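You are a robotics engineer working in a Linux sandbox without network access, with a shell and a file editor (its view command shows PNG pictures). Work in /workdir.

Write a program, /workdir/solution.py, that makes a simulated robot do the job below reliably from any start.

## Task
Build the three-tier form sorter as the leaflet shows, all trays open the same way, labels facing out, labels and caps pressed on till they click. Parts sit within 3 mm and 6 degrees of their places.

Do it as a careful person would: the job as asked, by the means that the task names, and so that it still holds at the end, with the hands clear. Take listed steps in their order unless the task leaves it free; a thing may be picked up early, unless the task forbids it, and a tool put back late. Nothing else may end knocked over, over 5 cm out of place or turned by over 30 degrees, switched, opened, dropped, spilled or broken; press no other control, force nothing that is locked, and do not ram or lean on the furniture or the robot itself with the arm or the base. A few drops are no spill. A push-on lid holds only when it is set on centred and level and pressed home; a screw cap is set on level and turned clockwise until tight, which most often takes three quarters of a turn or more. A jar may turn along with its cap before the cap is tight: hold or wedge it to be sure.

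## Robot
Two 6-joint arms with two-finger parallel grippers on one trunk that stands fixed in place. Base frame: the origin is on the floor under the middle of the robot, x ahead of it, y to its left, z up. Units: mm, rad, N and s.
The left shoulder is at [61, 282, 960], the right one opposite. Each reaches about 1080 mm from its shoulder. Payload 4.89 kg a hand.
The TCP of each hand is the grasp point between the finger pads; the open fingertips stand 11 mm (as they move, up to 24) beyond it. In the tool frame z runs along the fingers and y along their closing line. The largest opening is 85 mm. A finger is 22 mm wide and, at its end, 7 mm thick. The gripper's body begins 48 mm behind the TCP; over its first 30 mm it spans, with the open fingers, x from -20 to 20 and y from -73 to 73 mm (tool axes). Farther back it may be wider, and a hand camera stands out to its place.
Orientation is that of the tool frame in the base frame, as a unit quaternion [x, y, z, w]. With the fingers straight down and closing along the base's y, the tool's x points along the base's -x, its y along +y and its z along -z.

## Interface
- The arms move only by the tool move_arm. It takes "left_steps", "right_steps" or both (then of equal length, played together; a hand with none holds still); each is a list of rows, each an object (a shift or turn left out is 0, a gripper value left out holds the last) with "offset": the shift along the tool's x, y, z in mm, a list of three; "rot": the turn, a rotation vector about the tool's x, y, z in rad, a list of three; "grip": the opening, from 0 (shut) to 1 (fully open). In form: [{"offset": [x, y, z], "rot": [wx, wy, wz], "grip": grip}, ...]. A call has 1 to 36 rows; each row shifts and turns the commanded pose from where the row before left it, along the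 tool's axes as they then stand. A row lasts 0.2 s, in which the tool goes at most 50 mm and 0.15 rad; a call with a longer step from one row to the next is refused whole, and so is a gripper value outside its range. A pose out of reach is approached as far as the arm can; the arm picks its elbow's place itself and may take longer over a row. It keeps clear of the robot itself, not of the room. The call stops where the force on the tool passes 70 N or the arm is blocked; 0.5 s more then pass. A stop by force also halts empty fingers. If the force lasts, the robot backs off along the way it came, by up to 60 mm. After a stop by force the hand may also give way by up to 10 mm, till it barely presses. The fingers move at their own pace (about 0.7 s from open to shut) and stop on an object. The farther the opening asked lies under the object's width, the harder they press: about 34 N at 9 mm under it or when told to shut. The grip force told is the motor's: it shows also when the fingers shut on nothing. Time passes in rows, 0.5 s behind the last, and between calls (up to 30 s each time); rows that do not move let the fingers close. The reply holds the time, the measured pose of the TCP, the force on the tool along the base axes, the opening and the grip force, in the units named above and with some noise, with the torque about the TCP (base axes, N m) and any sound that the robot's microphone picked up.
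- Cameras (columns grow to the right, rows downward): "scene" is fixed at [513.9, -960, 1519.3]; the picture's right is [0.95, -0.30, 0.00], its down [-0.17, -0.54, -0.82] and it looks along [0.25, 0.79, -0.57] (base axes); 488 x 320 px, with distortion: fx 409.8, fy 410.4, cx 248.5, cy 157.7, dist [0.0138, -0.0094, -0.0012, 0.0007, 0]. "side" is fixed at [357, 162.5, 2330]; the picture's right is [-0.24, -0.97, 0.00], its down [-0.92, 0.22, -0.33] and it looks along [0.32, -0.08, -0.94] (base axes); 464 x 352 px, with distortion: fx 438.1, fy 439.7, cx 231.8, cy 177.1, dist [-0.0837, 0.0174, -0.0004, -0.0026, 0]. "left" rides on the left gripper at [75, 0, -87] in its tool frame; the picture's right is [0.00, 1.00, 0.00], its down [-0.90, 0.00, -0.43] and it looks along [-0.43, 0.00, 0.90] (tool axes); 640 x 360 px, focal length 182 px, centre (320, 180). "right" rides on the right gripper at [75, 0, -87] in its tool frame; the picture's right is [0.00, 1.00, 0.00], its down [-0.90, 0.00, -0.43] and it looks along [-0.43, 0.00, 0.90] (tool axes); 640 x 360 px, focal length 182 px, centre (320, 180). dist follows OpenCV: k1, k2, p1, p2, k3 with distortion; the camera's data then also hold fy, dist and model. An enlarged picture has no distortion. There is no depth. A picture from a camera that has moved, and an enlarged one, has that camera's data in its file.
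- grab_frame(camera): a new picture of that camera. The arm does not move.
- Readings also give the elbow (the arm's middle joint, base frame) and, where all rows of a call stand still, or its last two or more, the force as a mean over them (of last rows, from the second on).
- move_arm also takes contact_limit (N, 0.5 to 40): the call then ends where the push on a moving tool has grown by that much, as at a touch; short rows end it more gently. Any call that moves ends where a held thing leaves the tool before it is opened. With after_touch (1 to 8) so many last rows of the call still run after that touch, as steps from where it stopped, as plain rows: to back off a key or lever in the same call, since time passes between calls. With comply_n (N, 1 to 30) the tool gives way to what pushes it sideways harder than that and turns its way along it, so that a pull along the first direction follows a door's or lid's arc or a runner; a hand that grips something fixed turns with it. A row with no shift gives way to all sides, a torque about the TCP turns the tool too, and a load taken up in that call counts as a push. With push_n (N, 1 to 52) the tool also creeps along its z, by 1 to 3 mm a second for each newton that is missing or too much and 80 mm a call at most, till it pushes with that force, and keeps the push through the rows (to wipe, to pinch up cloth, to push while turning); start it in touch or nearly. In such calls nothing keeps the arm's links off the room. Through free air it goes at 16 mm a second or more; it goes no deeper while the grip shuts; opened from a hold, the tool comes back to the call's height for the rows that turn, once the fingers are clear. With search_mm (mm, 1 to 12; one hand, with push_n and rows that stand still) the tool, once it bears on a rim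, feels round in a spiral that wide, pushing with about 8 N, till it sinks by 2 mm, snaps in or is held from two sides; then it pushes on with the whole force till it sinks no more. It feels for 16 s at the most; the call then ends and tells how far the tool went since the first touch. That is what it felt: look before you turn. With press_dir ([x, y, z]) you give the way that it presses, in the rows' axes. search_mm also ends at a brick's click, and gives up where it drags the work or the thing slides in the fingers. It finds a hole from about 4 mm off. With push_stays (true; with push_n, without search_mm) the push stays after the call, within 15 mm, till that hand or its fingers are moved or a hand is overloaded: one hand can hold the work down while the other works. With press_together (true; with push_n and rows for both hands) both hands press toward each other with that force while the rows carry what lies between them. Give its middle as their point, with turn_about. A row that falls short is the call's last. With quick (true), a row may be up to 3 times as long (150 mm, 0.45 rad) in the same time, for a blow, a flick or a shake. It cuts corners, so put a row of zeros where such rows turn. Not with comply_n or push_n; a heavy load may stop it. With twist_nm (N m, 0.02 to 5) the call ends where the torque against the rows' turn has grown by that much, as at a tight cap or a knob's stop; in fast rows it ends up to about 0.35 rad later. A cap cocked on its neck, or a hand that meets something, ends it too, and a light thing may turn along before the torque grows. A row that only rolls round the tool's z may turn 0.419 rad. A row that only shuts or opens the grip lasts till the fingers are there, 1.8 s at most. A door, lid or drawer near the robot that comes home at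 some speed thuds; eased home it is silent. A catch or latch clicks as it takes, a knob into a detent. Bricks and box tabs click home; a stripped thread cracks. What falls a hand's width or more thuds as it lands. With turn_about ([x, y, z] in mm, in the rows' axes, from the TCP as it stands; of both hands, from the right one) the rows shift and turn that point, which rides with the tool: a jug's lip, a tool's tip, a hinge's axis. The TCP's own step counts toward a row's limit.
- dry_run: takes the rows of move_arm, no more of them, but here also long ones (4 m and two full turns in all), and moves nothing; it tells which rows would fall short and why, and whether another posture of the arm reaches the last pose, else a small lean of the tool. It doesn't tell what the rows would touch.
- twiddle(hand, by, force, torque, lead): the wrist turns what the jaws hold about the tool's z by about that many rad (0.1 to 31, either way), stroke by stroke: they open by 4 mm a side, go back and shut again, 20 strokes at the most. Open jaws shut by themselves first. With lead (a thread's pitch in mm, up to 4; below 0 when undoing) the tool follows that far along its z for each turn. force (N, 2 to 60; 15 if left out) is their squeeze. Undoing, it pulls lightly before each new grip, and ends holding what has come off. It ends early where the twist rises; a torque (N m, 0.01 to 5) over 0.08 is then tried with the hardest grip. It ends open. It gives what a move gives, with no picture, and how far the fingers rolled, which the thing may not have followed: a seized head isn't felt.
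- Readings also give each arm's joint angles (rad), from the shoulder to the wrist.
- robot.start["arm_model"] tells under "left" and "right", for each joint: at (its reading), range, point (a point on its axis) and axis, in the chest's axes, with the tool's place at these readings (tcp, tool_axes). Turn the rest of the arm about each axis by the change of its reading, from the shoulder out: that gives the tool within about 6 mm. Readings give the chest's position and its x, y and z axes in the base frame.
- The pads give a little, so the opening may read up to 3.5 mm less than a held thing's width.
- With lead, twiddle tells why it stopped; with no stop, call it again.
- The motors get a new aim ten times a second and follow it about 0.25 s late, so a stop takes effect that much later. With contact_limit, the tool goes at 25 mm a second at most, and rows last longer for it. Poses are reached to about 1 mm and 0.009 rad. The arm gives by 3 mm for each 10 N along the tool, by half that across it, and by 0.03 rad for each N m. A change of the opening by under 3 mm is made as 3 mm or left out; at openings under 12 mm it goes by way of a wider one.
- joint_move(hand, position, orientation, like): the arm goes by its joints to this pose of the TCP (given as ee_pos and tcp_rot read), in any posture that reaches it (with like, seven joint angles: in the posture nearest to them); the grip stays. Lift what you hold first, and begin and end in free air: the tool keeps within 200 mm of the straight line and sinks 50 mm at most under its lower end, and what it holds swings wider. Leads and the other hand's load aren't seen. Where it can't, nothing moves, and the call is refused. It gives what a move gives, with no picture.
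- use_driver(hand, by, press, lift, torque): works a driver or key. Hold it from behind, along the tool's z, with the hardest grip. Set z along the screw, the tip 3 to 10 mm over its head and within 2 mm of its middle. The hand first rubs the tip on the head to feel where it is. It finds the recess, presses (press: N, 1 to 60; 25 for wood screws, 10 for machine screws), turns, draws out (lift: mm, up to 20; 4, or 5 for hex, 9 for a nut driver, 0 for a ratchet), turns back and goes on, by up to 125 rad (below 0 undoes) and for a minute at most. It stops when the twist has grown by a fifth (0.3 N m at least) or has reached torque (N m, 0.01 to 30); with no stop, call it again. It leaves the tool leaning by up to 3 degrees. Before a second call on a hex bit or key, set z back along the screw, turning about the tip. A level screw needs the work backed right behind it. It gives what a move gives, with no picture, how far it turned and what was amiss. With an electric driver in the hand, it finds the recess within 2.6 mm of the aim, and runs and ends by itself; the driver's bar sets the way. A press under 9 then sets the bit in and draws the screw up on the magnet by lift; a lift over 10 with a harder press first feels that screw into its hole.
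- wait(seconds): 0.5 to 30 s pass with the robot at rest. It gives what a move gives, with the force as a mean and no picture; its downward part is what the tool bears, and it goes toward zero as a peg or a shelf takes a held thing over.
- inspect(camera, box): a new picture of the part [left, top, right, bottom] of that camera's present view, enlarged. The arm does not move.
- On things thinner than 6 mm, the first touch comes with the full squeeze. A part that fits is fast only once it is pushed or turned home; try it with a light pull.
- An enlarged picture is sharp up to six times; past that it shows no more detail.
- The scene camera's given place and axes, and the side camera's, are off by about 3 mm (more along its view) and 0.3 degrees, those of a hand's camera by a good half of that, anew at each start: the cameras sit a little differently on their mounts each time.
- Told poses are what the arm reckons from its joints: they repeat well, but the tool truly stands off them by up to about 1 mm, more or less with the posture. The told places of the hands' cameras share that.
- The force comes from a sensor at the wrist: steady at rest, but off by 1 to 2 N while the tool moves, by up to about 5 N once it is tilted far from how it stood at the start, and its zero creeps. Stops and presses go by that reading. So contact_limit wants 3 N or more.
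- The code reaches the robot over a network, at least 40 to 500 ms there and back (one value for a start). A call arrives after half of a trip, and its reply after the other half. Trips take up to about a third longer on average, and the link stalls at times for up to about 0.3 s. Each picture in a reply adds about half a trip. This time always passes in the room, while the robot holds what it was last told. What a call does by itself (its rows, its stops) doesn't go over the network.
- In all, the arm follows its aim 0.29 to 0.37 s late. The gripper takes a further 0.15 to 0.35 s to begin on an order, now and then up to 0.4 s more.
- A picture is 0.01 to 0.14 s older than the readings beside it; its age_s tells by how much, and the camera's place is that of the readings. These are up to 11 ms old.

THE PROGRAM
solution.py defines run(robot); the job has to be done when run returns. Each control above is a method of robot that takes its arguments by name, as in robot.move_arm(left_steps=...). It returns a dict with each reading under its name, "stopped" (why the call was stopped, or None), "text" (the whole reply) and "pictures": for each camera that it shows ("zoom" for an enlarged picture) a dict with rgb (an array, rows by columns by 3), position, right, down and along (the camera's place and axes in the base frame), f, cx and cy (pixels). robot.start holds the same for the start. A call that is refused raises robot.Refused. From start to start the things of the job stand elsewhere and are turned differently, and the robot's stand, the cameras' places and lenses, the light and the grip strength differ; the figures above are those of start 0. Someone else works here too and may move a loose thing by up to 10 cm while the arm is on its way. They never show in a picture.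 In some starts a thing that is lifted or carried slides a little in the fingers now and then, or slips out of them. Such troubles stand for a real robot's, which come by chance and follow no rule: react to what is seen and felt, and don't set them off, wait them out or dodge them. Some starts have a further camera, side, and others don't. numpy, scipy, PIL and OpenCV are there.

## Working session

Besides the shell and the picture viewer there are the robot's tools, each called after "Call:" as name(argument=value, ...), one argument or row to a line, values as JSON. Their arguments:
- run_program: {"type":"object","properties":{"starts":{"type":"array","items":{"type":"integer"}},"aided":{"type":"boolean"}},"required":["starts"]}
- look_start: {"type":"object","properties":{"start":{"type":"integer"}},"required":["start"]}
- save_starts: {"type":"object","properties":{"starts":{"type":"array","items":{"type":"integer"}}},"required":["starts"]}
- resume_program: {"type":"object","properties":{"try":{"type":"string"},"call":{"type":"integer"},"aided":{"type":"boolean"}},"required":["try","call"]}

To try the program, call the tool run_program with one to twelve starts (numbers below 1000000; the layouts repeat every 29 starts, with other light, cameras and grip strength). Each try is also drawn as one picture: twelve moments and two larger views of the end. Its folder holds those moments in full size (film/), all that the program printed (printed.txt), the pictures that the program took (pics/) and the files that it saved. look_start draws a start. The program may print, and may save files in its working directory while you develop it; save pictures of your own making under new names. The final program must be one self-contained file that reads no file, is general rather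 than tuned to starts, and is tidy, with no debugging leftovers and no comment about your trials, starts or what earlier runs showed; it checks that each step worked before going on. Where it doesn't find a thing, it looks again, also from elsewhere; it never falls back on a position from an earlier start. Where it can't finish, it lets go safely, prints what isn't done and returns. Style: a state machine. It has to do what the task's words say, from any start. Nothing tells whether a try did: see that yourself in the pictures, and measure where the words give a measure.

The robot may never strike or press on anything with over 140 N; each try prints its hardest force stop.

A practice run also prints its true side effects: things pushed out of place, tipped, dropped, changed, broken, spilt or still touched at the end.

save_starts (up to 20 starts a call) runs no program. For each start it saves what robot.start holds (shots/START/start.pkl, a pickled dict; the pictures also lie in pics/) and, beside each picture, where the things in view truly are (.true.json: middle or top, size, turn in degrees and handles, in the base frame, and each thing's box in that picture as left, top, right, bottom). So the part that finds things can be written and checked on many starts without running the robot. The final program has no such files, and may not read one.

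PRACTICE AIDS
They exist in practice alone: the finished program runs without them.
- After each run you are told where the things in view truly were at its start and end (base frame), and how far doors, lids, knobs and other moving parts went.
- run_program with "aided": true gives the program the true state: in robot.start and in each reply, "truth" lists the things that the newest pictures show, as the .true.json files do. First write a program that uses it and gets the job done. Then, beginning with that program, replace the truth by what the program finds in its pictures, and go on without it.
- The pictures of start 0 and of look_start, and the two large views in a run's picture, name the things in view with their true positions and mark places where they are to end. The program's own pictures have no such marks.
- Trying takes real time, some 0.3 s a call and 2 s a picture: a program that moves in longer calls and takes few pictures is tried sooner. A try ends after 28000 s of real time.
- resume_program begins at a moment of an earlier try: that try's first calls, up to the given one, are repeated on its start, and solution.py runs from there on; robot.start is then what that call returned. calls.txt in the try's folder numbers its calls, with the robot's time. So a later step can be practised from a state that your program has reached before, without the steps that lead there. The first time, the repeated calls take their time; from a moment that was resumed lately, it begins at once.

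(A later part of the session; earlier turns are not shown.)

View /workdir/tmp/a.png

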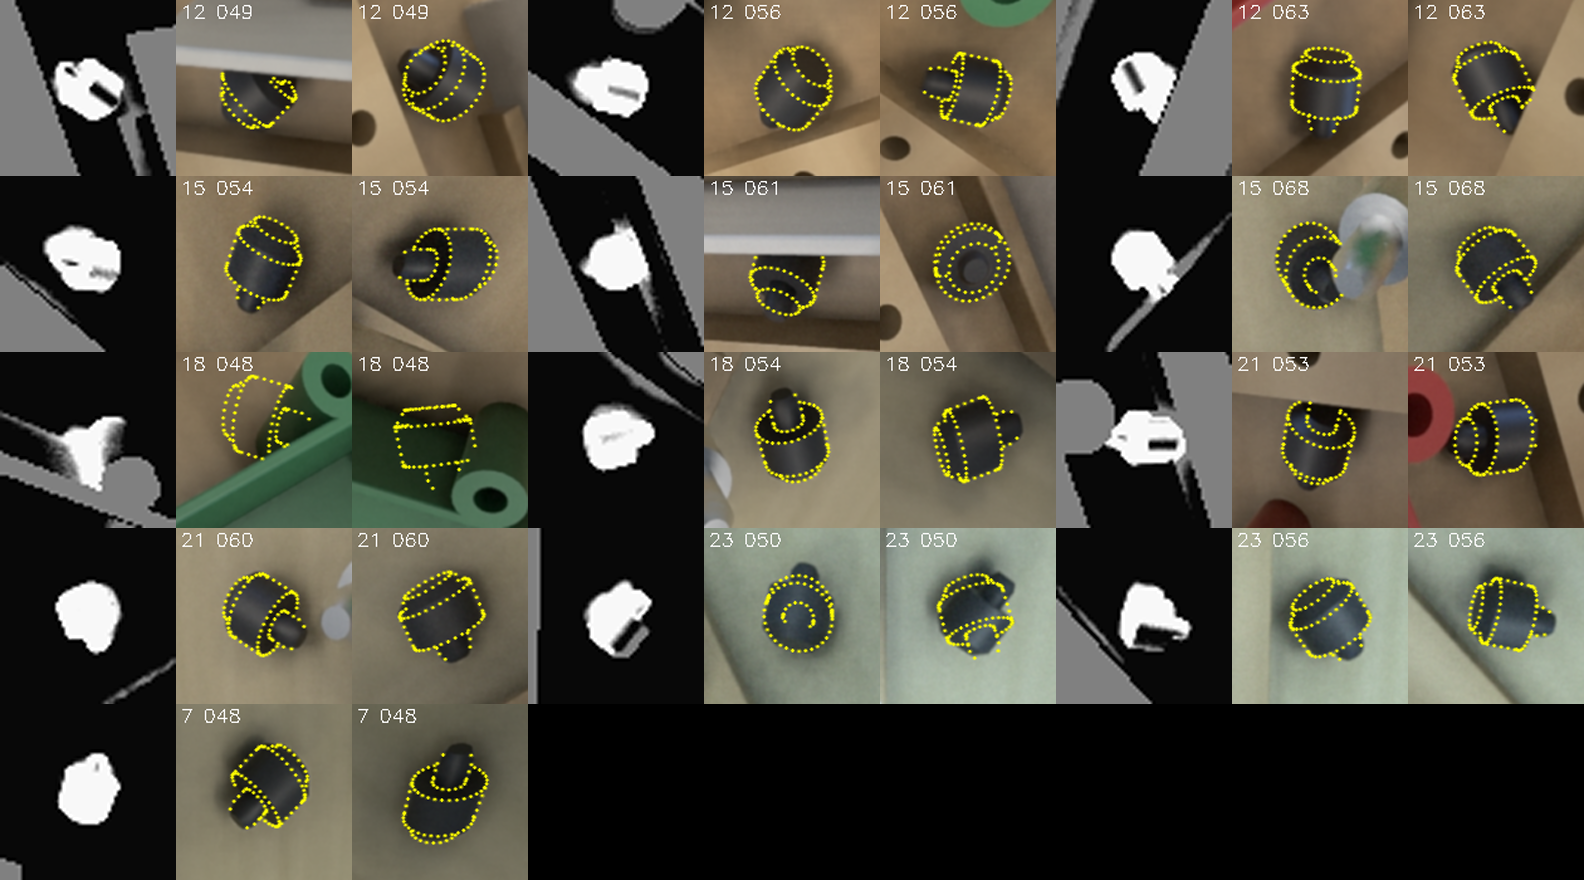

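```bash
cd /workdir; ls; wc -l dev/*; cat mk.sh; cat dev/a_math.py dev/b_shape.py
```

```text
dev
mk.sh
pics
runs
shots
solution.py
start0
tmp
   173 dev/a_math.py
   104 dev/b_shape.py
    41 dev/base0.py
   238 dev/c_view.py
   101 dev/d_parts.py
    28 dev/e1.py
    25 dev/e2.py
     6 dev/e3.py
    28 dev/e4.py
    36 dev/e5.py
    29 dev/e6.py
    34 dev/e7.py
    21 dev/e8.py
    76 dev/e_kinds.py
   263 dev/f_find.py
   137 dev/g_arm.py
   109 dev/h_bench.py
   236 dev/i_plan.py
   206 dev/j_eyes.py
   189 dev/k_work.py
    71 dev/x_rig.py
    70 dev/z_dev.py
  2221 total
#!/bin/bash
# mk.sh [checkpoint|-] [experiment file]
cd /workdir; cat dev/[a-w]_*.py dev/z_dev.py > solution.py
R="None"; [ -n "$1" ] && [ "$1" != "-" ] && R="'/workdir/$1'"
echo "RESUME = $R" >> solution.py
[ -n "$2" ] && cat $2 >> solution.py
python3 -m pyflakes solution.py 2>/dev/null; python3 -c "import ast;ast.parse(open('solution.py').read())" && wc -l solution.py
"""Builds the three-tier form sorter that the leaflet shows. Units: mm, rad, N."""
import collections
import functools
import itertools
import math

import cv2
import numpy as np
from scipy import ndimage
from scipy.optimize import least_squares
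from scipy.spatial.transform import Rotation

X, Y, Z = np.eye(3)
HANDS = ("left", "right")
DOWN = np.diag([-1.0, 1.0, -1.0])


class Setback(Exception):
    """A step did not work out; it may be tried again after a new look."""


# ------------------------------------------------------------------ frames

def unit(v):
    v = np.asarray(v, float)
    return v / (np.linalg.norm(v, axis=-1, keepdims=True) + 1e-12)


def turn(rotvec):
    return Rotation.from_rotvec(np.array(rotvec, float)).as_matrix()


def rotvec(R):
    return Rotation.from_matrix(np.array(R)).as_rotvec()


def wrap(angle):
    return (angle + np.pi) % (2 * np.pi) - np.pi


def frame(p=(0, 0, 0), R=None):
    T = np.eye(4)
    T[:3, 3] = p
    if R is not None:
        T[:3, :3] = R
    return T


def flat_frame(x, y, z, yaw):
    return frame((x, y, z), turn(Z * yaw))


def inverse(T):
    return frame(-T[:3, :3].T @ T[:3, 3], T[:3, :3].T)


def apply(T, points):
    return np.asarray(points, float) @ T[:3, :3].T + T[:3, 3]


def placed(poses, points):
    """Points (m, 3) as each of the poses (n, 4, 4) carries them."""
    return points @ np.swapaxes(poses[:, :3, :3], 1, 2) + poses[:, None, :3, 3]


def shifted(T, by):
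    """The frame moved along the base axes."""
    return frame(T[:3, 3] + by, T[:3, :3])


def yaw_of(T):
    return math.atan2(T[1, 0], T[0, 0])


def angle_between(a, b):
    return math.acos(float(np.clip(unit(a) @ unit(b), -1, 1)))


def axes_from(z, y):
    """Axes with this z, and y as near to the given one as may be."""
    z = unit(z)
    x = unit(np.cross(y, z))
    return np.column_stack([x, np.cross(z, x), z])


def swing(a, b):
    """The least turn that takes direction a to direction b."""
    axis = np.cross(a, b)
    if np.linalg.norm(axis) < 1e-9:
        axis = np.cross(a, X if abs(unit(a)[0]) < 0.9 else Y)
    return turn(unit(axis) * angle_between(a, b))


def gap_between(A, B):
    """Distance and angle between two frames."""
    return (float(np.linalg.norm(A[:3, 3] - B[:3, 3])),
            float(np.linalg.norm(rotvec(A[:3, :3].T @ B[:3, :3]))))


def blend(A, B, share):
    return frame(A[:3, 3] + share * (B[:3, 3] - A[:3, 3]),
                 A[:3, :3] @ turn(share * rotvec(A[:3, :3].T @ B[:3, :3])))


# -------------------------------------------------------------- kinematics

class Kinematics:
    """One arm, in the posture with the elbow up and the wrist ahead of the forearm."""

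    def __init__(self, start, hand):
        model = start["arm_model"][hand]
        used = [0, 1, 3, 4, 5, 6]
        point = np.array(model["point"], float)[used] + start["chest position"]
        axis = np.array(model["axis"], float)[used]
        tcp = np.array(model["tcp"], float) + start["chest position"]
        self.range = np.array(model["range"], float)[used]
        self.base = point[0]
        self.side = 1.0 if self.base[1] > 0 else -1.0
        across = unit(axis[1])
        self.lateral = (point - self.base) @ across
        plane = point - self.lateral[:, None] * across
        self.upper = np.linalg.norm(plane[2] - plane[1])
        self.fore = np.linalg.norm(plane[3] - plane[2])
        self.wrist = abs((point[5] - point[4]) @ unit(axis[4]))
        self.hand = -(point[4] - tcp) @ np.array(model["tool_axes"][2], float)

    def _plane(self, heading):
        c, s, o = np.cos(heading), np.sin(heading), np.zeros_like(heading)
        return np.stack([c, s, o], -1), np.stack([-s, c, o], -1)

    def solve(self, poses):
        """Joint angles for tool poses (n, 4, 4), and how much room is left to the limits."""
        poses = np.asarray(poses).reshape(-1, 4, 4)
        x, z = poses[:, :3, 0], poses[:, :3, 2]
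        centre = poses[:, :3, 3] - self.hand * z - self.base
        radius = np.maximum(np.hypot(centre[:, 0], centre[:, 1]), 1.0)
        heading = (np.arctan2(centre[:, 1], centre[:, 0])
                   - np.arcsin(np.clip(self.lateral[4] / radius, -1, 1)))
        u, n = self._plane(heading)
        e = unit(np.cross(z, n))
        w = centre - self.wrist * e
        out, up = (w * u).sum(1), w[:, 2]
        span = np.hypot(out, up)
        elbow = np.arccos(np.clip((span ** 2 - self.upper ** 2 - self.fore ** 2)
                                  / (2 * self.upper * self.fore), -1, 1))
        lift = np.arctan2(out, up) - np.arctan2(self.fore * np.sin(elbow),
                                                self.upper + self.fore * np.cos(elbow))
        pitch = lift + elbow + np.arctan2(e[:, 2], (e * u).sum(1))
        sway = np.arccos(np.clip(-self.side * (z * n).sum(1), -1, 1))
        roll = self.side * np.arctan2((np.cross(z, e) * x).sum(1), -(e * x).sum(1))
        q = np.stack([-self.side * heading, lift, elbow, pitch, sway, roll], 1)
        room = np.minimum(q - self.range[:, 0], self.range[:, 1] - q).min(1)
        room = np.minimum(room, np.minimum(elbow - 0.12, np.sin(sway) - 0.3))
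        return q, room

    def links(self, q):
        """Tool poses and the points along the arm for joint angles (n, 6)."""
        q = np.asarray(q, float).reshape(-1, 6)
        u, n = self._plane(-self.side * q[:, 0])

        def ray(angle):
            return np.sin(angle)[:, None] * u + np.cos(angle)[:, None] * Z

        elbow = self.base + self.upper * ray(q[:, 1])
        end = elbow + self.fore * ray(q[:, 1] + q[:, 2])
        e = ray(q[:, 1] + q[:, 2] - q[:, 3] + np.pi / 2)
        bend = end + self.lateral[4] * n
        centre = bend + self.wrist * e
        z = np.sin(q[:, 4:5]) * np.cross(n, e) - self.side * np.cos(q[:, 4:5]) * n
        x = -np.cos(q[:, 5:6]) * e + self.side * np.sin(q[:, 5:6]) * np.cross(z, e)
        poses = np.tile(np.eye(4), (len(q), 1, 1))
        poses[:, :3] = np.stack([x, np.cross(z, x), z, centre + self.hand * z], -1)
        return poses, dict(n=n, e=e, z=z, elbow=elbow, end=end, bend=bend, centre=centre)


# ------------------------------------------------------------------ shapes

class Shape:
    """A body of boxes (three ranges each) and upright rods (x, y, z0, z1, r0, r1).

    Rings (x, y, z, r) and closed paths are further lines that show on it.
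    """

    def __init__(self, boxes=(), rods=(), rings=(), paths=(), pitch=4.0):
        boxes = np.sort(np.array(boxes, float).reshape(-1, 3, 2), axis=2)
        self.low, self.high = boxes[..., 0], boxes[..., 1]
        self.rods = np.array(rods, float).reshape(-1, 6)
        self.radii = self.rods[:, 4:].max(1)
        self.pitch = pitch
        lines = [np.zeros((0, 2, 3))]
        lines += [self._box_lines(low, high) for low, high in zip(self.low, self.high)]
        lines += [self._ring(x, y, z, r) for x, y, z0, z1, r0, r1 in self.rods
                  for z, r in ((z0, r0), (z1, r1))]
        creases = np.concatenate(lines)
        self.lines = np.concatenate(
            [creases[self._is_crease(creases)]] + [self._ring(*ring) for ring in rings]
            + [self._line(a, b) for path in paths for a, b in zip(path, np.roll(path, 1, 0))])
        self.points = self.lines[:, 0]
        self.pieces = [np.array(list(itertools.product(*ranges))) for ranges in boxes]
        self.pieces += [np.vstack([self._ring(x, y, z0, r0)[::2, 0], self._ring(x, y, z1, r1)[::2, 0]])
                        for x, y, z0, z1, r0, r1 in self.rods]
        extent = np.vstack([self.points, self.low, self.high])
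        self.least, self.most = extent.min(0), extent.max(0)
        self.middle = (self.least + self.most) / 2
        self.size = float(np.linalg.norm(self.most - self.middle))

    def _line(self, a, b):
        a, b = np.array(a, float), np.array(b, float)
        count = max(1, round(np.linalg.norm(b - a) / self.pitch))
        points = a + (np.arange(count)[:, None] + 0.5) / count * (b - a)
        return np.stack([points, np.tile(unit(b - a), (count, 1))], 1)

    def _ring(self, x, y, z, r):
        angle = np.linspace(0, 2 * np.pi, max(16, round(7 * r / self.pitch)), endpoint=False)
        c, s, o = np.cos(angle), np.sin(angle), np.zeros_like(angle)
        return np.stack([np.stack([x + r * c, y + r * s, z + o], 1), np.stack([-s, c, o], 1)], 1)

    def _box_lines(self, low, high):
        corners = np.array(list(itertools.product((0, 1), repeat=3)))
        return np.concatenate([self._line(np.where(a, high, low), np.where(b, high, low))
                               for a, b in itertools.combinations(corners, 2)
                               if np.abs(a - b).sum() == 1])

    def _is_crease(self, lines):
        points, along = lines[:, 0], lines[:, 1]
        u = np.where(np.abs(along[:, 2:]) > 0.9, X, Z)
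        v = np.cross(along, u)
        filled = sum(self.distance(points + 0.4 * (a * u + b * v)) < 0
                     for a in (-1, 1) for b in (-1, 1))
        return filled % 2 == 1

    def distance(self, points):
        """How far the points lie outside the body."""
        nearest = np.full(points.shape[:-1], np.inf)
        for low, high in zip(self.low, self.high):
            out = np.maximum(low - points, points - high)
            far = np.maximum(out, 0)
            nearest = np.minimum(nearest, np.sqrt(np.einsum("...i,...i", far, far))
                                 + np.minimum(out.max(-1), 0))
        for (x, y, z0, z1), r in zip(self.rods[:, :4], self.radii):
            a = np.hypot(points[..., 0] - x, points[..., 1] - y) - r
            b = np.maximum(z0 - points[..., 2], points[..., 2] - z1)
            nearest = np.minimum(nearest, np.hypot(np.maximum(a, 0), np.maximum(b, 0))
                                 + np.minimum(np.maximum(a, b), 0))
        return nearest

    def hides(self, points, eye, slack=0.3):
        """Whether the body, made smaller by the slack, stands between the eye and each point."""
        way = (eye - points)[:, None] + 1e-7
        p = points[:, None]
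        a, b = (self.low + slack - p) / way, (self.high - slack - p) / way
        enter, leave = np.minimum(a, b).max(2), np.maximum(a, b).min(2)
        hidden = (np.maximum(enter, 0) < np.minimum(leave, 1)).any(1)
        off = p[..., :2] - self.rods[:, :2]
        run = (way[..., :2] ** 2).sum(2)
        mid = -(off * way[..., :2]).sum(2) / run
        radii = self.rods[:, 4:].min(1) - slack
        half = np.sqrt(np.maximum(mid ** 2 - ((off ** 2).sum(2) - radii ** 2) / run, 0))
        a = (self.rods[:, 2] + slack - p[..., 2]) / way[..., 2]
        b = (self.rods[:, 3] - slack - p[..., 2]) / way[..., 2]
        enter = np.maximum(np.minimum(a, b), mid - half)
        leave = np.minimum(np.maximum(a, b), mid + half)
        return hidden | (np.maximum(enter, 0) < np.minimum(leave, 1)).any(1)

    def outline(self, eye):
        """The points and directions of the lines that the eye sees."""
        lines = [self.lines]
        for x, y, z0, z1, r0, r1 in self.rods:
            span = math.hypot(eye[0] - x, eye[1] - y)
            if span > 1.5 * r0:
                for side in (-1, 1):
                    angle = math.atan2(eye[1] - y, eye[0] - x) + side * math.acos(r0 / span)
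                    c, s = math.cos(angle), math.sin(angle)
                    lines.append(self._line((x + r0 * c, y + r0 * s, z0),
                                            (x + r1 * c, y + r1 * s, z1)))
        lines = np.concatenate(lines)
        return lines[~self.hides(lines[:, 0], eye)]
```

```bash
cd /workdir; cat dev/c_view.py dev/d_parts.py dev/e_kinds.py
```

```text
# ---------------------------------------------------------------- pictures

def told_camera(picture):
    axes = np.column_stack([picture["right"], picture["down"], picture["along"]])
    u, _, vt = np.linalg.svd(axes)
    return frame(picture["position"], u @ vt)


def in_sight(points, eye, bodies):
    """Which points (n, 3) have none of the bodies (shape, pose) between them and the eye."""
    free = np.ones(len(points), bool)
    way = points - eye
    length = np.einsum("ij,ij->i", way, way) + 1e-9
    for shape, pose in bodies:
        middle = apply(pose, shape.middle) - eye
        miss = middle - way * np.clip(way @ middle / length, 0, 1)[:, None]
        near = free & (np.einsum("ij,ij->i", miss, miss) < shape.size ** 2)
        if near.any():
            back = inverse(pose)
            free[near] = ~shape.hides(apply(back, points[near]), apply(back, eye), 0.05)
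    return free


class View:
    """A picture, the camera that took it, and the bodies (shape, pose) that may block it."""

    def __init__(self, picture, camera, blockers=()):
        rgb = np.asarray(picture["rgb"])[..., :3].astype(np.float32)
        self.height, self.width = rgb.shape[:2]
        self.f, self.cx, self.cy = picture["f"], picture["cx"] - 0.5, picture["cy"] - 0.5
        self.move(camera)
        self.blockers = list(blockers)
        self.tone = np.log(cv2.GaussianBlur(rgb, (0, 0), 0.8) + 14.0)
        self.light, self.warmth = self._wood()
        self.masks = {}

    def move(self, camera):
        self.camera, self.eye = camera, camera[:3, 3]

    def _wood(self):
        """The brightness and the warmth (red over blue) of the bare wood."""
        r, g, b = self.tone[::4, ::4].reshape(-1, 3).T
        wood = (r - b > 0.18) & (r - g > -0.12) & (r - g < 0.35) & (g - b > 0.12) & (g > 4.0)
        if wood.mean() < 0.01:
            return float(np.percentile(g, 75)), 0.45
        return float(np.median(g[wood])), float(np.median((r - b)[wood]))

    def mask(self, colour):
        """The pixels that have a colour, as ones among zeros."""
        if colour not in self.masks:
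            r, g, b = cv2.split(self.tone)
            plain = (r - b < 0.45 * self.warmth) & (b - r < 0.35) & (np.abs(2 * g - r - b) < 0.24)
            brightest = np.maximum(np.maximum(r, g), b)
            self.masks[colour] = {
                "red": lambda: (r - g > 0.4) & (r - g > 1.6 * (g - b)),
                "green": lambda: (g - r > 0.17) & (g - b > 0.08),
                "blue": lambda: (b - r > 0.25) & (b - g > 0.08),
                "black": lambda: plain & (g < self.light - 0.3) | (brightest < self.light - 0.95),
                "pale": lambda: plain & (g >= self.light - 0.3),
                "wood": lambda: ((r - b > 0.6 * self.warmth) & (r - g < 0.4) & (g - r < 0.15)
                                 & (g > self.light - 0.8)),
            }[colour]().astype(np.uint8)
        return self.masks[colour]

    def shows(self, colour, points):
        """Whether the picture has the colour where these points lie."""
        uv = self.project(points)
        return (self.read(self.mask(colour), uv) > 0) & self.inside(uv)

    def project(self, points):
        v = (np.asarray(points, float) - self.eye) @ self.camera[:3, :3]
        depth = np.maximum(v[..., 2], 1e-3)
        return np.stack([self.cx + self.f * v[..., 0] / depth,
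                         self.cy + self.f * v[..., 1] / depth], -1)

    def rays(self, uv):
        uv = np.asarray(uv, float)
        v = np.stack([(uv[..., 0] - self.cx) / self.f, (uv[..., 1] - self.cy) / self.f,
                      np.ones(uv.shape[:-1])], -1)
        return unit(v @ self.camera[:3, :3].T)

    def on_level(self, uv, z):
        d = self.rays(uv)
        return self.eye + d * ((z - self.eye[2]) / np.minimum(d[..., 2:], -1e-3))

    def scale(self, point):
        """Pixels to the millimetre at this point."""
        return self.f / max((np.asarray(point) - self.eye) @ self.camera[:3, 2], 30.0)

    def inside(self, uv, border=3):
        return ((uv[..., 0] >= border) & (uv[..., 0] < self.width - border)
                & (uv[..., 1] >= border) & (uv[..., 1] < self.height - border))

    def sees(self, points, blockers=()):
        """Which points (n, 3) lie in the picture with nothing known in front of them."""
        seen = self.inside(self.project(points))
        seen[seen] = in_sight(points[seen], self.eye, [*self.blockers, *blockers])
        return seen

    def read(self, image, uv):
        """The image's values at any array of pixel places."""
        flat = np.clip(uv.reshape(-1, 2), -9999, 9999).astype(np.float32)
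        count = len(flat)
        flat = np.pad(flat, ((0, -count % 256 + 256), (0, 0))).reshape(-1, 256, 2)
        out = cv2.remap(image, flat, None, cv2.INTER_LINEAR, borderMode=cv2.BORDER_REPLICATE)
        return out.reshape(-1, *image.shape[2:])[:count].reshape(*uv.shape[:-1], *image.shape[2:])

    def steps(self, uv, normal, count, spacing):
        """How strongly the colour changes across each point, from -count to count steps."""
        along = spacing * np.arange(-count - 1, count + 2)
        tangent = normal[:, None, ::-1] * (1, -1)
        line = uv[:, None] + along[:, None] * normal[:, None]
        profile = sum(self.read(self.tone, line + k * tangent) for k in (-2, -1, 0, 1, 2)) / 5
        change = (profile[:, 2:] - profile[:, :-2]) / 2
        light = change.mean(2, keepdims=True)
        return np.sqrt(light[..., 0] ** 2 + 2.5 * ((change - light) ** 2).sum(2))

    def blobs(self, colour, level, width, least, most, known=()):
        """Middles of the patches of a colour that are as wide and as large (mm, mm2) as asked.

        What lies within the outline of a known set of points is left out.
        """
        mask = self.mask(colour).copy()
        for points in known:
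            points = points[(points - self.eye) @ self.camera[:3, 2] > 20]
            if len(points) > 2:
                hull = cv2.convexHull(np.clip(self.project(points), -9999, 9999).astype(np.int32))
                cv2.fillConvexPoly(mask, hull, 0)
                cv2.polylines(mask, [hull], True, 0, 1 + int(4 * self.scale(points.mean(0))))
        scale = self.scale(self.on_level((self.width / 2, self.height / 3), level))
        disc = cv2.getStructuringElement(cv2.MORPH_ELLIPSE, (1 + 2 * int(0.4 * width * scale),) * 2)
        _, _, stats, middles = cv2.connectedComponentsWithStats(cv2.morphologyEx(mask, cv2.MORPH_OPEN, disc))
        found = []
        for pixels, uv in zip(stats[1:, cv2.CC_STAT_AREA], middles[1:]):
            point = self.on_level(uv, level)
            area = pixels * (self.rays(uv) @ self.camera[:3, 2]) / self.scale(point) ** 2
            if least < area < most and self.sees(point[None])[0]:
                found.append(uv)
        return found


# ------------------------------------------------- fitting shapes to edges

Fit = collections.namedtuple("Fit", "pose share count")
EDGE = 0.022
CHANCE = np.random.default_rng(1).uniform(-1, 1, (1500, 6))


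def nudged(pose, step, axes, about):
    """The pose shifted by step[:3] and turned by step[3:] round a point, in the given axes."""
    R = turn(axes @ step[3:])
    return frame(about + axes @ step[:3] + R @ (pose[:3, 3] - about), R @ pose[:3, :3])


def edge_table(shape, pose, views, blockers, about, reach, count):
    """For each line point that is seen: how a change of pose moves it, and the edges near it."""
    rates, strengths = [np.zeros((0, 6))], [np.zeros((0, 2 * count + 1))]
    for view in views:
        lines = shape.outline(apply(inverse(pose), view.eye))
        points, along = apply(pose, lines[:, 0]), lines[:, 1] @ pose[:3, :3].T
        seen = view.sees(points, blockers)
        seen &= np.linalg.norm(np.cross(along, unit(points - view.eye)), axis=1) > 0.2
        if not seen.any():
            continue
        points, uv = points[seen], view.project(points[seen])
        normal = unit(view.project(points + 0.1 * along[seen]) - uv)[:, ::-1] * (1, -1)
        spacing = max(1.0, reach * view.scale(points.mean(0)) / count)
        rate = np.stack([((view.project(points + 0.1 * e) - uv) * normal).sum(1)
                         for e in (X, Y, Z)], 1) / (0.1 * spacing)
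        rates.append(np.hstack([rate, np.cross(points - about, rate)]))
        strengths.append(view.steps(uv, normal, count, spacing))
    return np.concatenate(rates), np.concatenate(strengths)


def nearest_edges(strength):
    """Offset and clearness of the likeliest edge in each row of the table."""
    count = strength.shape[1] // 2 - 1
    mid = strength[:, 1:-1]
    peak = (mid >= strength[:, :-2]) & (mid > strength[:, 2:])
    clear = peak * mid ** 2 / (mid ** 2 + EDGE ** 2)
    offsets = np.arange(-count, count + 1)
    best = (clear * np.exp(-0.5 * (offsets / count) ** 2)).argmax(1)
    row = np.arange(len(best))
    a, b, c = (strength[row, best + k] for k in range(3))
    fine = np.clip(0.5 * (a - c) / np.minimum(a - 2 * b + c, -1e-9), -0.5, 0.5)
    return offsets[best] + fine, clear[row, best]


def best_step(rate, strength, spread):
    """The change of pose within the spread that lays the most lines on edges."""
    count = strength.shape[1] // 2
    thin = slice(None, None, 1 + len(rate) // 500)
    clear = strength[thin] ** 2 / (strength[thin] ** 2 + 4 * EDGE ** 2)
    row, best = np.arange(len(clear)), np.zeros(6)
    for width in (1.0, 0.35, 0.12):
        steps = np.vstack([best, best + width * spread * CHANCE])
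        column = np.clip(np.rint(steps @ rate[thin].T) + count, 0, 2 * count).astype(int)
        worth = clear[row, column].mean(1) - 0.004 * ((steps / spread) ** 2).sum(1)
        best = steps[worth.argmax()]
    return best


def fit(shape, pose, views, spread, blockers=(), axes=np.eye(3), about=None):
    """Moves a shape onto the edges in the views.

    The spread tells how far the pose may be off: three shifts and three turns in the given axes.
    The result tells which share of the visible line points, of how many, lies on an edge.
    """
    spread = np.maximum(np.array(spread, float), 1e-6)
    about = apply(pose, shape.middle) if about is None else about
    basis = np.kron(np.eye(2), axes)
    reach = spread[:3].max() + min(shape.size, 100) * spread[3:].max()
    total = np.zeros(6)

    def table(reach, count):
        rate, strength = edge_table(shape, nudged(pose, total, axes, about), views, blockers,
                                    about + axes @ total[:3], reach, count)
        return rate @ basis, strength

    for share in (1.0, 0.3):
        rate, strength = table(1.3 * share * reach, 16)
        if len(rate) < 8:
            return Fit(pose, 0.0, 0)
        total += best_step(rate, strength, share * spread)
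    for count in (5, 4, 3, 3):
        rate, strength = table(0.0, count)
        offset, clear = nearest_edges(strength)
        step = np.zeros(6)
        for _ in range(4):
            weight = clear / (1 + (offset - rate @ step) ** 2 / (0.25 * count) ** 2)
            weight /= 1 + len(rate) / 60
            step = np.linalg.solve((rate.T * weight) @ rate + np.diag(1 / spread ** 2),
                                   (rate.T * weight) @ offset - total / spread ** 2)
        total += step
    on_edge = clear * (np.abs(offset - rate @ step) < 1.2)
    return Fit(nudged(pose, total, axes, about), on_edge.sum() / max(len(rate), 1), len(rate))


# ------------------------------------------------------ the parts of the kit

TRAY_HEIGHT, TIER = 36.0, 76.0
HOLES = [(90.0, 91.0), (90.0, -91.0), (-90.0, 91.0), (-90.0, -91.0)]
GUIDE_X = 70.0
RAIL_RISERS, RAIL_CAPS = (-115.0, -69.0, -23.0, 115.0), (23.0, 69.0)
BOARD_TOP, RAIL_TOP, HOLDER_Y = 8.0, 24.0, 50.0
SLOT = np.array([(-2.5, -16, -10), (-2.5, 16, -10), (2.5, 16, -10), (2.5, -16, -10)], float)
WINDOW = np.array([(-6, -25, -7), (-6, 25, -7), (-6, 25, 7), (-6, -25, 7)], float)


def tray_shape(guides):
    """Origin under the middle of the floor, x toward the back wall."""
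    boxes = [[(-117, 117), (-83, 83), (0, 3)], [(114, 117), (-80, 80), (3, 36)],
             [(-117, -114), (-80, 80), (3, 16)], [(-117, -114), (-15, 15), (16, 26)]]
    for side in (-1, 1):
        boxes.append([(-117, 117), (80 * side, 83 * side), (3, 36)])
        for way in (-1, 1) if guides else ():
            boxes.append([(GUIDE_X + 4.5 * way, GUIDE_X + 6.5 * way), (72 * side, 80 * side), (3, 36)])
    return Shape(boxes, rods=[(x, y, 0, 36, 9.5, 9.5) for x, y in HOLES],
                 rings=[(x, y, 36, 4.25) for x, y in HOLES], pitch=6)


def rack_shape(side):
    """A packing board with its rail; origin on the table under the middle of the rail."""
    boxes = [[(-140, 140), (-255 * side, 75 * side), (0, BOARD_TOP)],
             [(-130, 130), (-12, 12), (BOARD_TOP, RAIL_TOP)]]
    for way in (-1, 1) if side < 0 else ():
        boxes.append([(-50, 50), (2.6 * way - HOLDER_Y, 8.5 * way - HOLDER_Y), (BOARD_TOP, 20)])
    return Shape(boxes, pitch=8)


PLAIN_TRAY, TOP_TRAY = tray_shape(False), tray_shape(True)
RISER_SHAPE = Shape(rods=[(0, 0, -20, 20, 7, 7), (0, 0, -29, 29, 4, 4), (0, 0, 29, 34, 4, 2),
                          (0, 0, -34, -29, 2, 4)], rings=[(0, 0, 34, 2), (0, 0, -34, 2)], pitch=2)
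CAP_SHAPE = Shape(rods=[(0, 0, -7, 3, 9, 9), (0, 0, 3, 7, 9, 6), (0, 0, -12.5, -7, 4, 4),
                        (0, 0, -15, -12.5, 2.5, 4)],
                  rings=[(0, 0, 3, 9), (0, 0, 7, 6)], pitch=2)
LABEL_SHAPE = Shape([[(-5.9, 5.9), (-28.9, 28.9), (-9.9, 9.9)]], pitch=2.5)
DIVIDER_SHAPE = Shape([[(-2, 2), (-78.5, 78.5), (-20, 20)]], pitch=4)


# ---------------------------------------------------------------- the hand

def finger_tip(opening):
    """How far the fingertips stand beyond the TCP."""
    return math.sqrt(57.5 ** 2 - (opening / 2 - 5.6) ** 2) - 33.0


def finger_lines(opening):
    """The outline of the two finger plates as the hand's own camera sees it."""
    tip, paths = finger_tip(opening), []
    for side in (-1, 1):
        y, back = side * opening / 2, side * (opening / 2 + 6.5)
        paths += [[(-11, y, tip - 24), (-11, y, tip - 8)], [(-4, y, tip), (4, y, tip)],
                  [(10.15, y + side, tip - 2.2), (10.15, back - side, tip - 2.2)],
                  [(11, back, tip - 15), (11, back, tip - 7)],
                  [(11, y + 2.5 * side, tip - 37.5), (11, back - 0.5 * side, tip - 37.5)]]
    return Shape(paths=paths, pitch=1.0)


@functools.lru_cache(maxsize=None)
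def hand_shape(opening):
    """What the hand hides from a camera."""
    tip, half = finger_tip(opening), opening / 2
    boxes = [[(-21, 21), (-43, 43), (-100, -47)]]
    for side in (-1, 1):
        for x, y0, y1, z0, z1 in ((11.3, half + 0.3, half + 7.3, tip - 38, tip + 0.3),
                                  (8, half + 7, half + 15, tip - 45, tip - 5),
                                  (20, half - 1, half + 36, tip - 60, tip - 38),
                                  (20, half * 0.6 - 1, half + 36, -95, tip - 48)):
            boxes.append([(-x, x), (side * y0, side * y1), (z0, z1)])
    return Shape(boxes, rods=[(0, 0, -290, -100, 42, 42)], pitch=100)


@functools.lru_cache(maxsize=None)
def hand_balls(opening):
    """Balls (x, y, z, r) in the tool frame that fill the gripper, its camera and the last joint."""
    tip, half = finger_tip(opening), opening / 2
    balls = [(0, 0, z, 43) for z in range(-130, -281, -30)]
    balls += [(81, 0, -107, 24), (58, 0, -121, 17), (-40, 0, -100, 22), (-40, 0, -122, 22)]
    for side in (-1, 1):
        balls += [(x, side * (half + y), tip - 0.5, 0.5)
                  for x in (-10.5, -5, 0, 5, 10.5) for y in (0.5, 6.5)]
        balls += [(x, side * (half + 3.5), tip - z, 3.5)
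                  for x in (-7.5, 0, 7.5) for z in (4, 10, 16, 23, 31)]
        balls += [(x, side * (half + 9.5), tip - z, 4.5) for x in (-3.5, 3.5) for z in (12, 20, 29)]
        balls += [(0, side * (half + 14), tip - 38, 10), (0, side * 8, -66, 20), (0, side * 22, -85, 22)]
        for x in (-7, 7):
            balls += [(x, side * (half + 8), tip - 49, 13), (x, side * (half + 21), tip - 52, 13),
                      (x, side * (half / 2 + 29), tip / 2 - 64, 15)]
    return np.array(balls, float)


@functools.lru_cache(maxsize=None)
def grip_balls(width, spare):
    """The hand as it stands open round a thing, with its fingertips as they shut on it."""
    shut = hand_balls(width)
    return np.vstack([hand_balls(min(width + spare, 85)), shut[shut[:, 3] < 1]])


# ------------------------------------------- how each kind may be held and laid

def pinches(shape, middle, closing, ahead, angles, reaches, slides):
    """Tool poses in a part's frame, with the width held and a cost for a poor hold.

    The fingers close along one axis through the middle and point along `ahead`, turned about
    that axis by the angles. Their tips pass the middle by a reach and stand aside by a slide.
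    """
    middle, closing = np.array(middle, float), unit(closing)
    run = np.arange(0, 43, 0.1)
    half = run[np.argmax(shape.distance(middle + run[:, None] * closing) > -1e-6)]
    pad = np.array([(x, 0, -z) for x in range(-10, 11, 2) for z in range(1, 36, 2)], float)
    pad[:, 2] += finger_tip(2 * half)
    balls = hand_balls(round(2 * half + 6))
    found = []
    for angle, reach, slide in itertools.product(angles, reaches, slides):
        R = axes_from(turn(closing * math.radians(angle)) @ ahead, closing)
        pose = frame(middle + R @ (slide, 0, reach - finger_tip(2 * half)), R)
        touched = pad[shape.distance(apply(pose, pad + (half - 0.25) * Y)) < 0]
        free = (shape.distance(apply(pose, balls[:, :3])) - balls[:, 3]).min()
        if len(touched) >= 6 and free > 1.5:
            spread = np.linalg.norm(touched - touched.mean(0), axis=1).mean()
            cost = 5 / spread + 0.01 * abs(slide)
            found += [(pose, 2 * half, cost), (pose @ frame(R=turn(Z * np.pi)), 2 * half, cost)]
    return found


class Kind:
    """What like parts share: the shape, the turns that leave it as it was, holds and rests."""

    def __init__(self, shape, turns, holds, rests=(), entry=0.0):
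        self.shape, self.entry = shape, entry
        self.turns = np.array([frame(R=R) for R in turns])
        self.holds, self.widths, self.costs = (np.array(column) for column in zip(*holds))
        self.rests = [frame(Z * -(shape.points @ R[2]).min(), R) for R in rests]


def make_kinds():
    """The kinds of parts; `entry` is how far above its seat a part first meets its mate."""
    spins = [turn(Z * angle) for angle in np.radians(np.arange(0, 360, 20))]
    flips = [np.eye(3), turn(X * np.pi), turn(Y * np.pi), turn(Z * np.pi)]
    circle, side = np.arange(0, 360, 11.25), turn(Y * np.pi / 2)
    kinds = {}
    for name, shape in (("tray", PLAIN_TRAY), ("top tray", TOP_TRAY)):
        holds = [hold for y in (-81.5, 81.5) for hold in pinches(
            shape, (0, y, 20), Y, -Z, range(-40, 41, 10), (5, 9), (-16, 0, 16))]
        kinds[name] = Kind(shape, flips[:1], holds, flips[:1], 14)
    holds = [hold for z in (0, 9) for hold in pinches(
        RISER_SHAPE, (0, 0, z), Y, -Z, (0, 15, 30, 40, 50, 60, 75, 90), (5, 9, 14), (0,))]
    kinds["riser"] = Kind(RISER_SHAPE, spins + [R @ flips[1] for R in spins], holds, [side], 14)
    holds = pinches(CAP_SHAPE, (0, 0, -1), Y, -Z, circle[:17], (1.5, 4, 6.5), (-7, -3, 0, 3, 7))
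    holds += pinches(CAP_SHAPE, (0, 0, -4), Z, X, (0,), (4, 7), (-4, 0, 4))
    kinds["cap"] = Kind(CAP_SHAPE, spins, holds, [side], 8)
    holds = pinches(LABEL_SHAPE, (0, 0, 0), Y, -Z, circle, (-2.2, 0.5, 3.2, 7), (-8, -3, 0, 3, 8))
    for y in (-14, 0, 14):
        holds += pinches(LABEL_SHAPE, (0, y, 0), X, -Z, circle, (1, 6), (0,))
        holds += pinches(LABEL_SHAPE, (0, y, 0), Z, X, circle, (-1, 3), (-8, 0, 8))
    kinds["label"] = Kind(LABEL_SHAPE, flips[:1], holds, [flips[0], side, side.T], 10)
    holds = [hold for y in (0, 25, 50) for hold in pinches(
        DIVIDER_SHAPE, (0, y, 10), X, -Z, range(-50, 51, 10), (8, 14), (0,))]
    kinds["divider"] = Kind(DIVIDER_SHAPE, flips, holds, (), 33)
    return kinds


class Part:
    """One thing of the kit. Its pose is None till it is sighted, and rough till it is sure."""

    def __init__(self, name, kind, colour):
        self.name, self.kind, self.colour = name, kind, colour
        self.shape = kind.shape
        self.pose = None
        self.sure = False
        self.held = False
        self.seat = None
```

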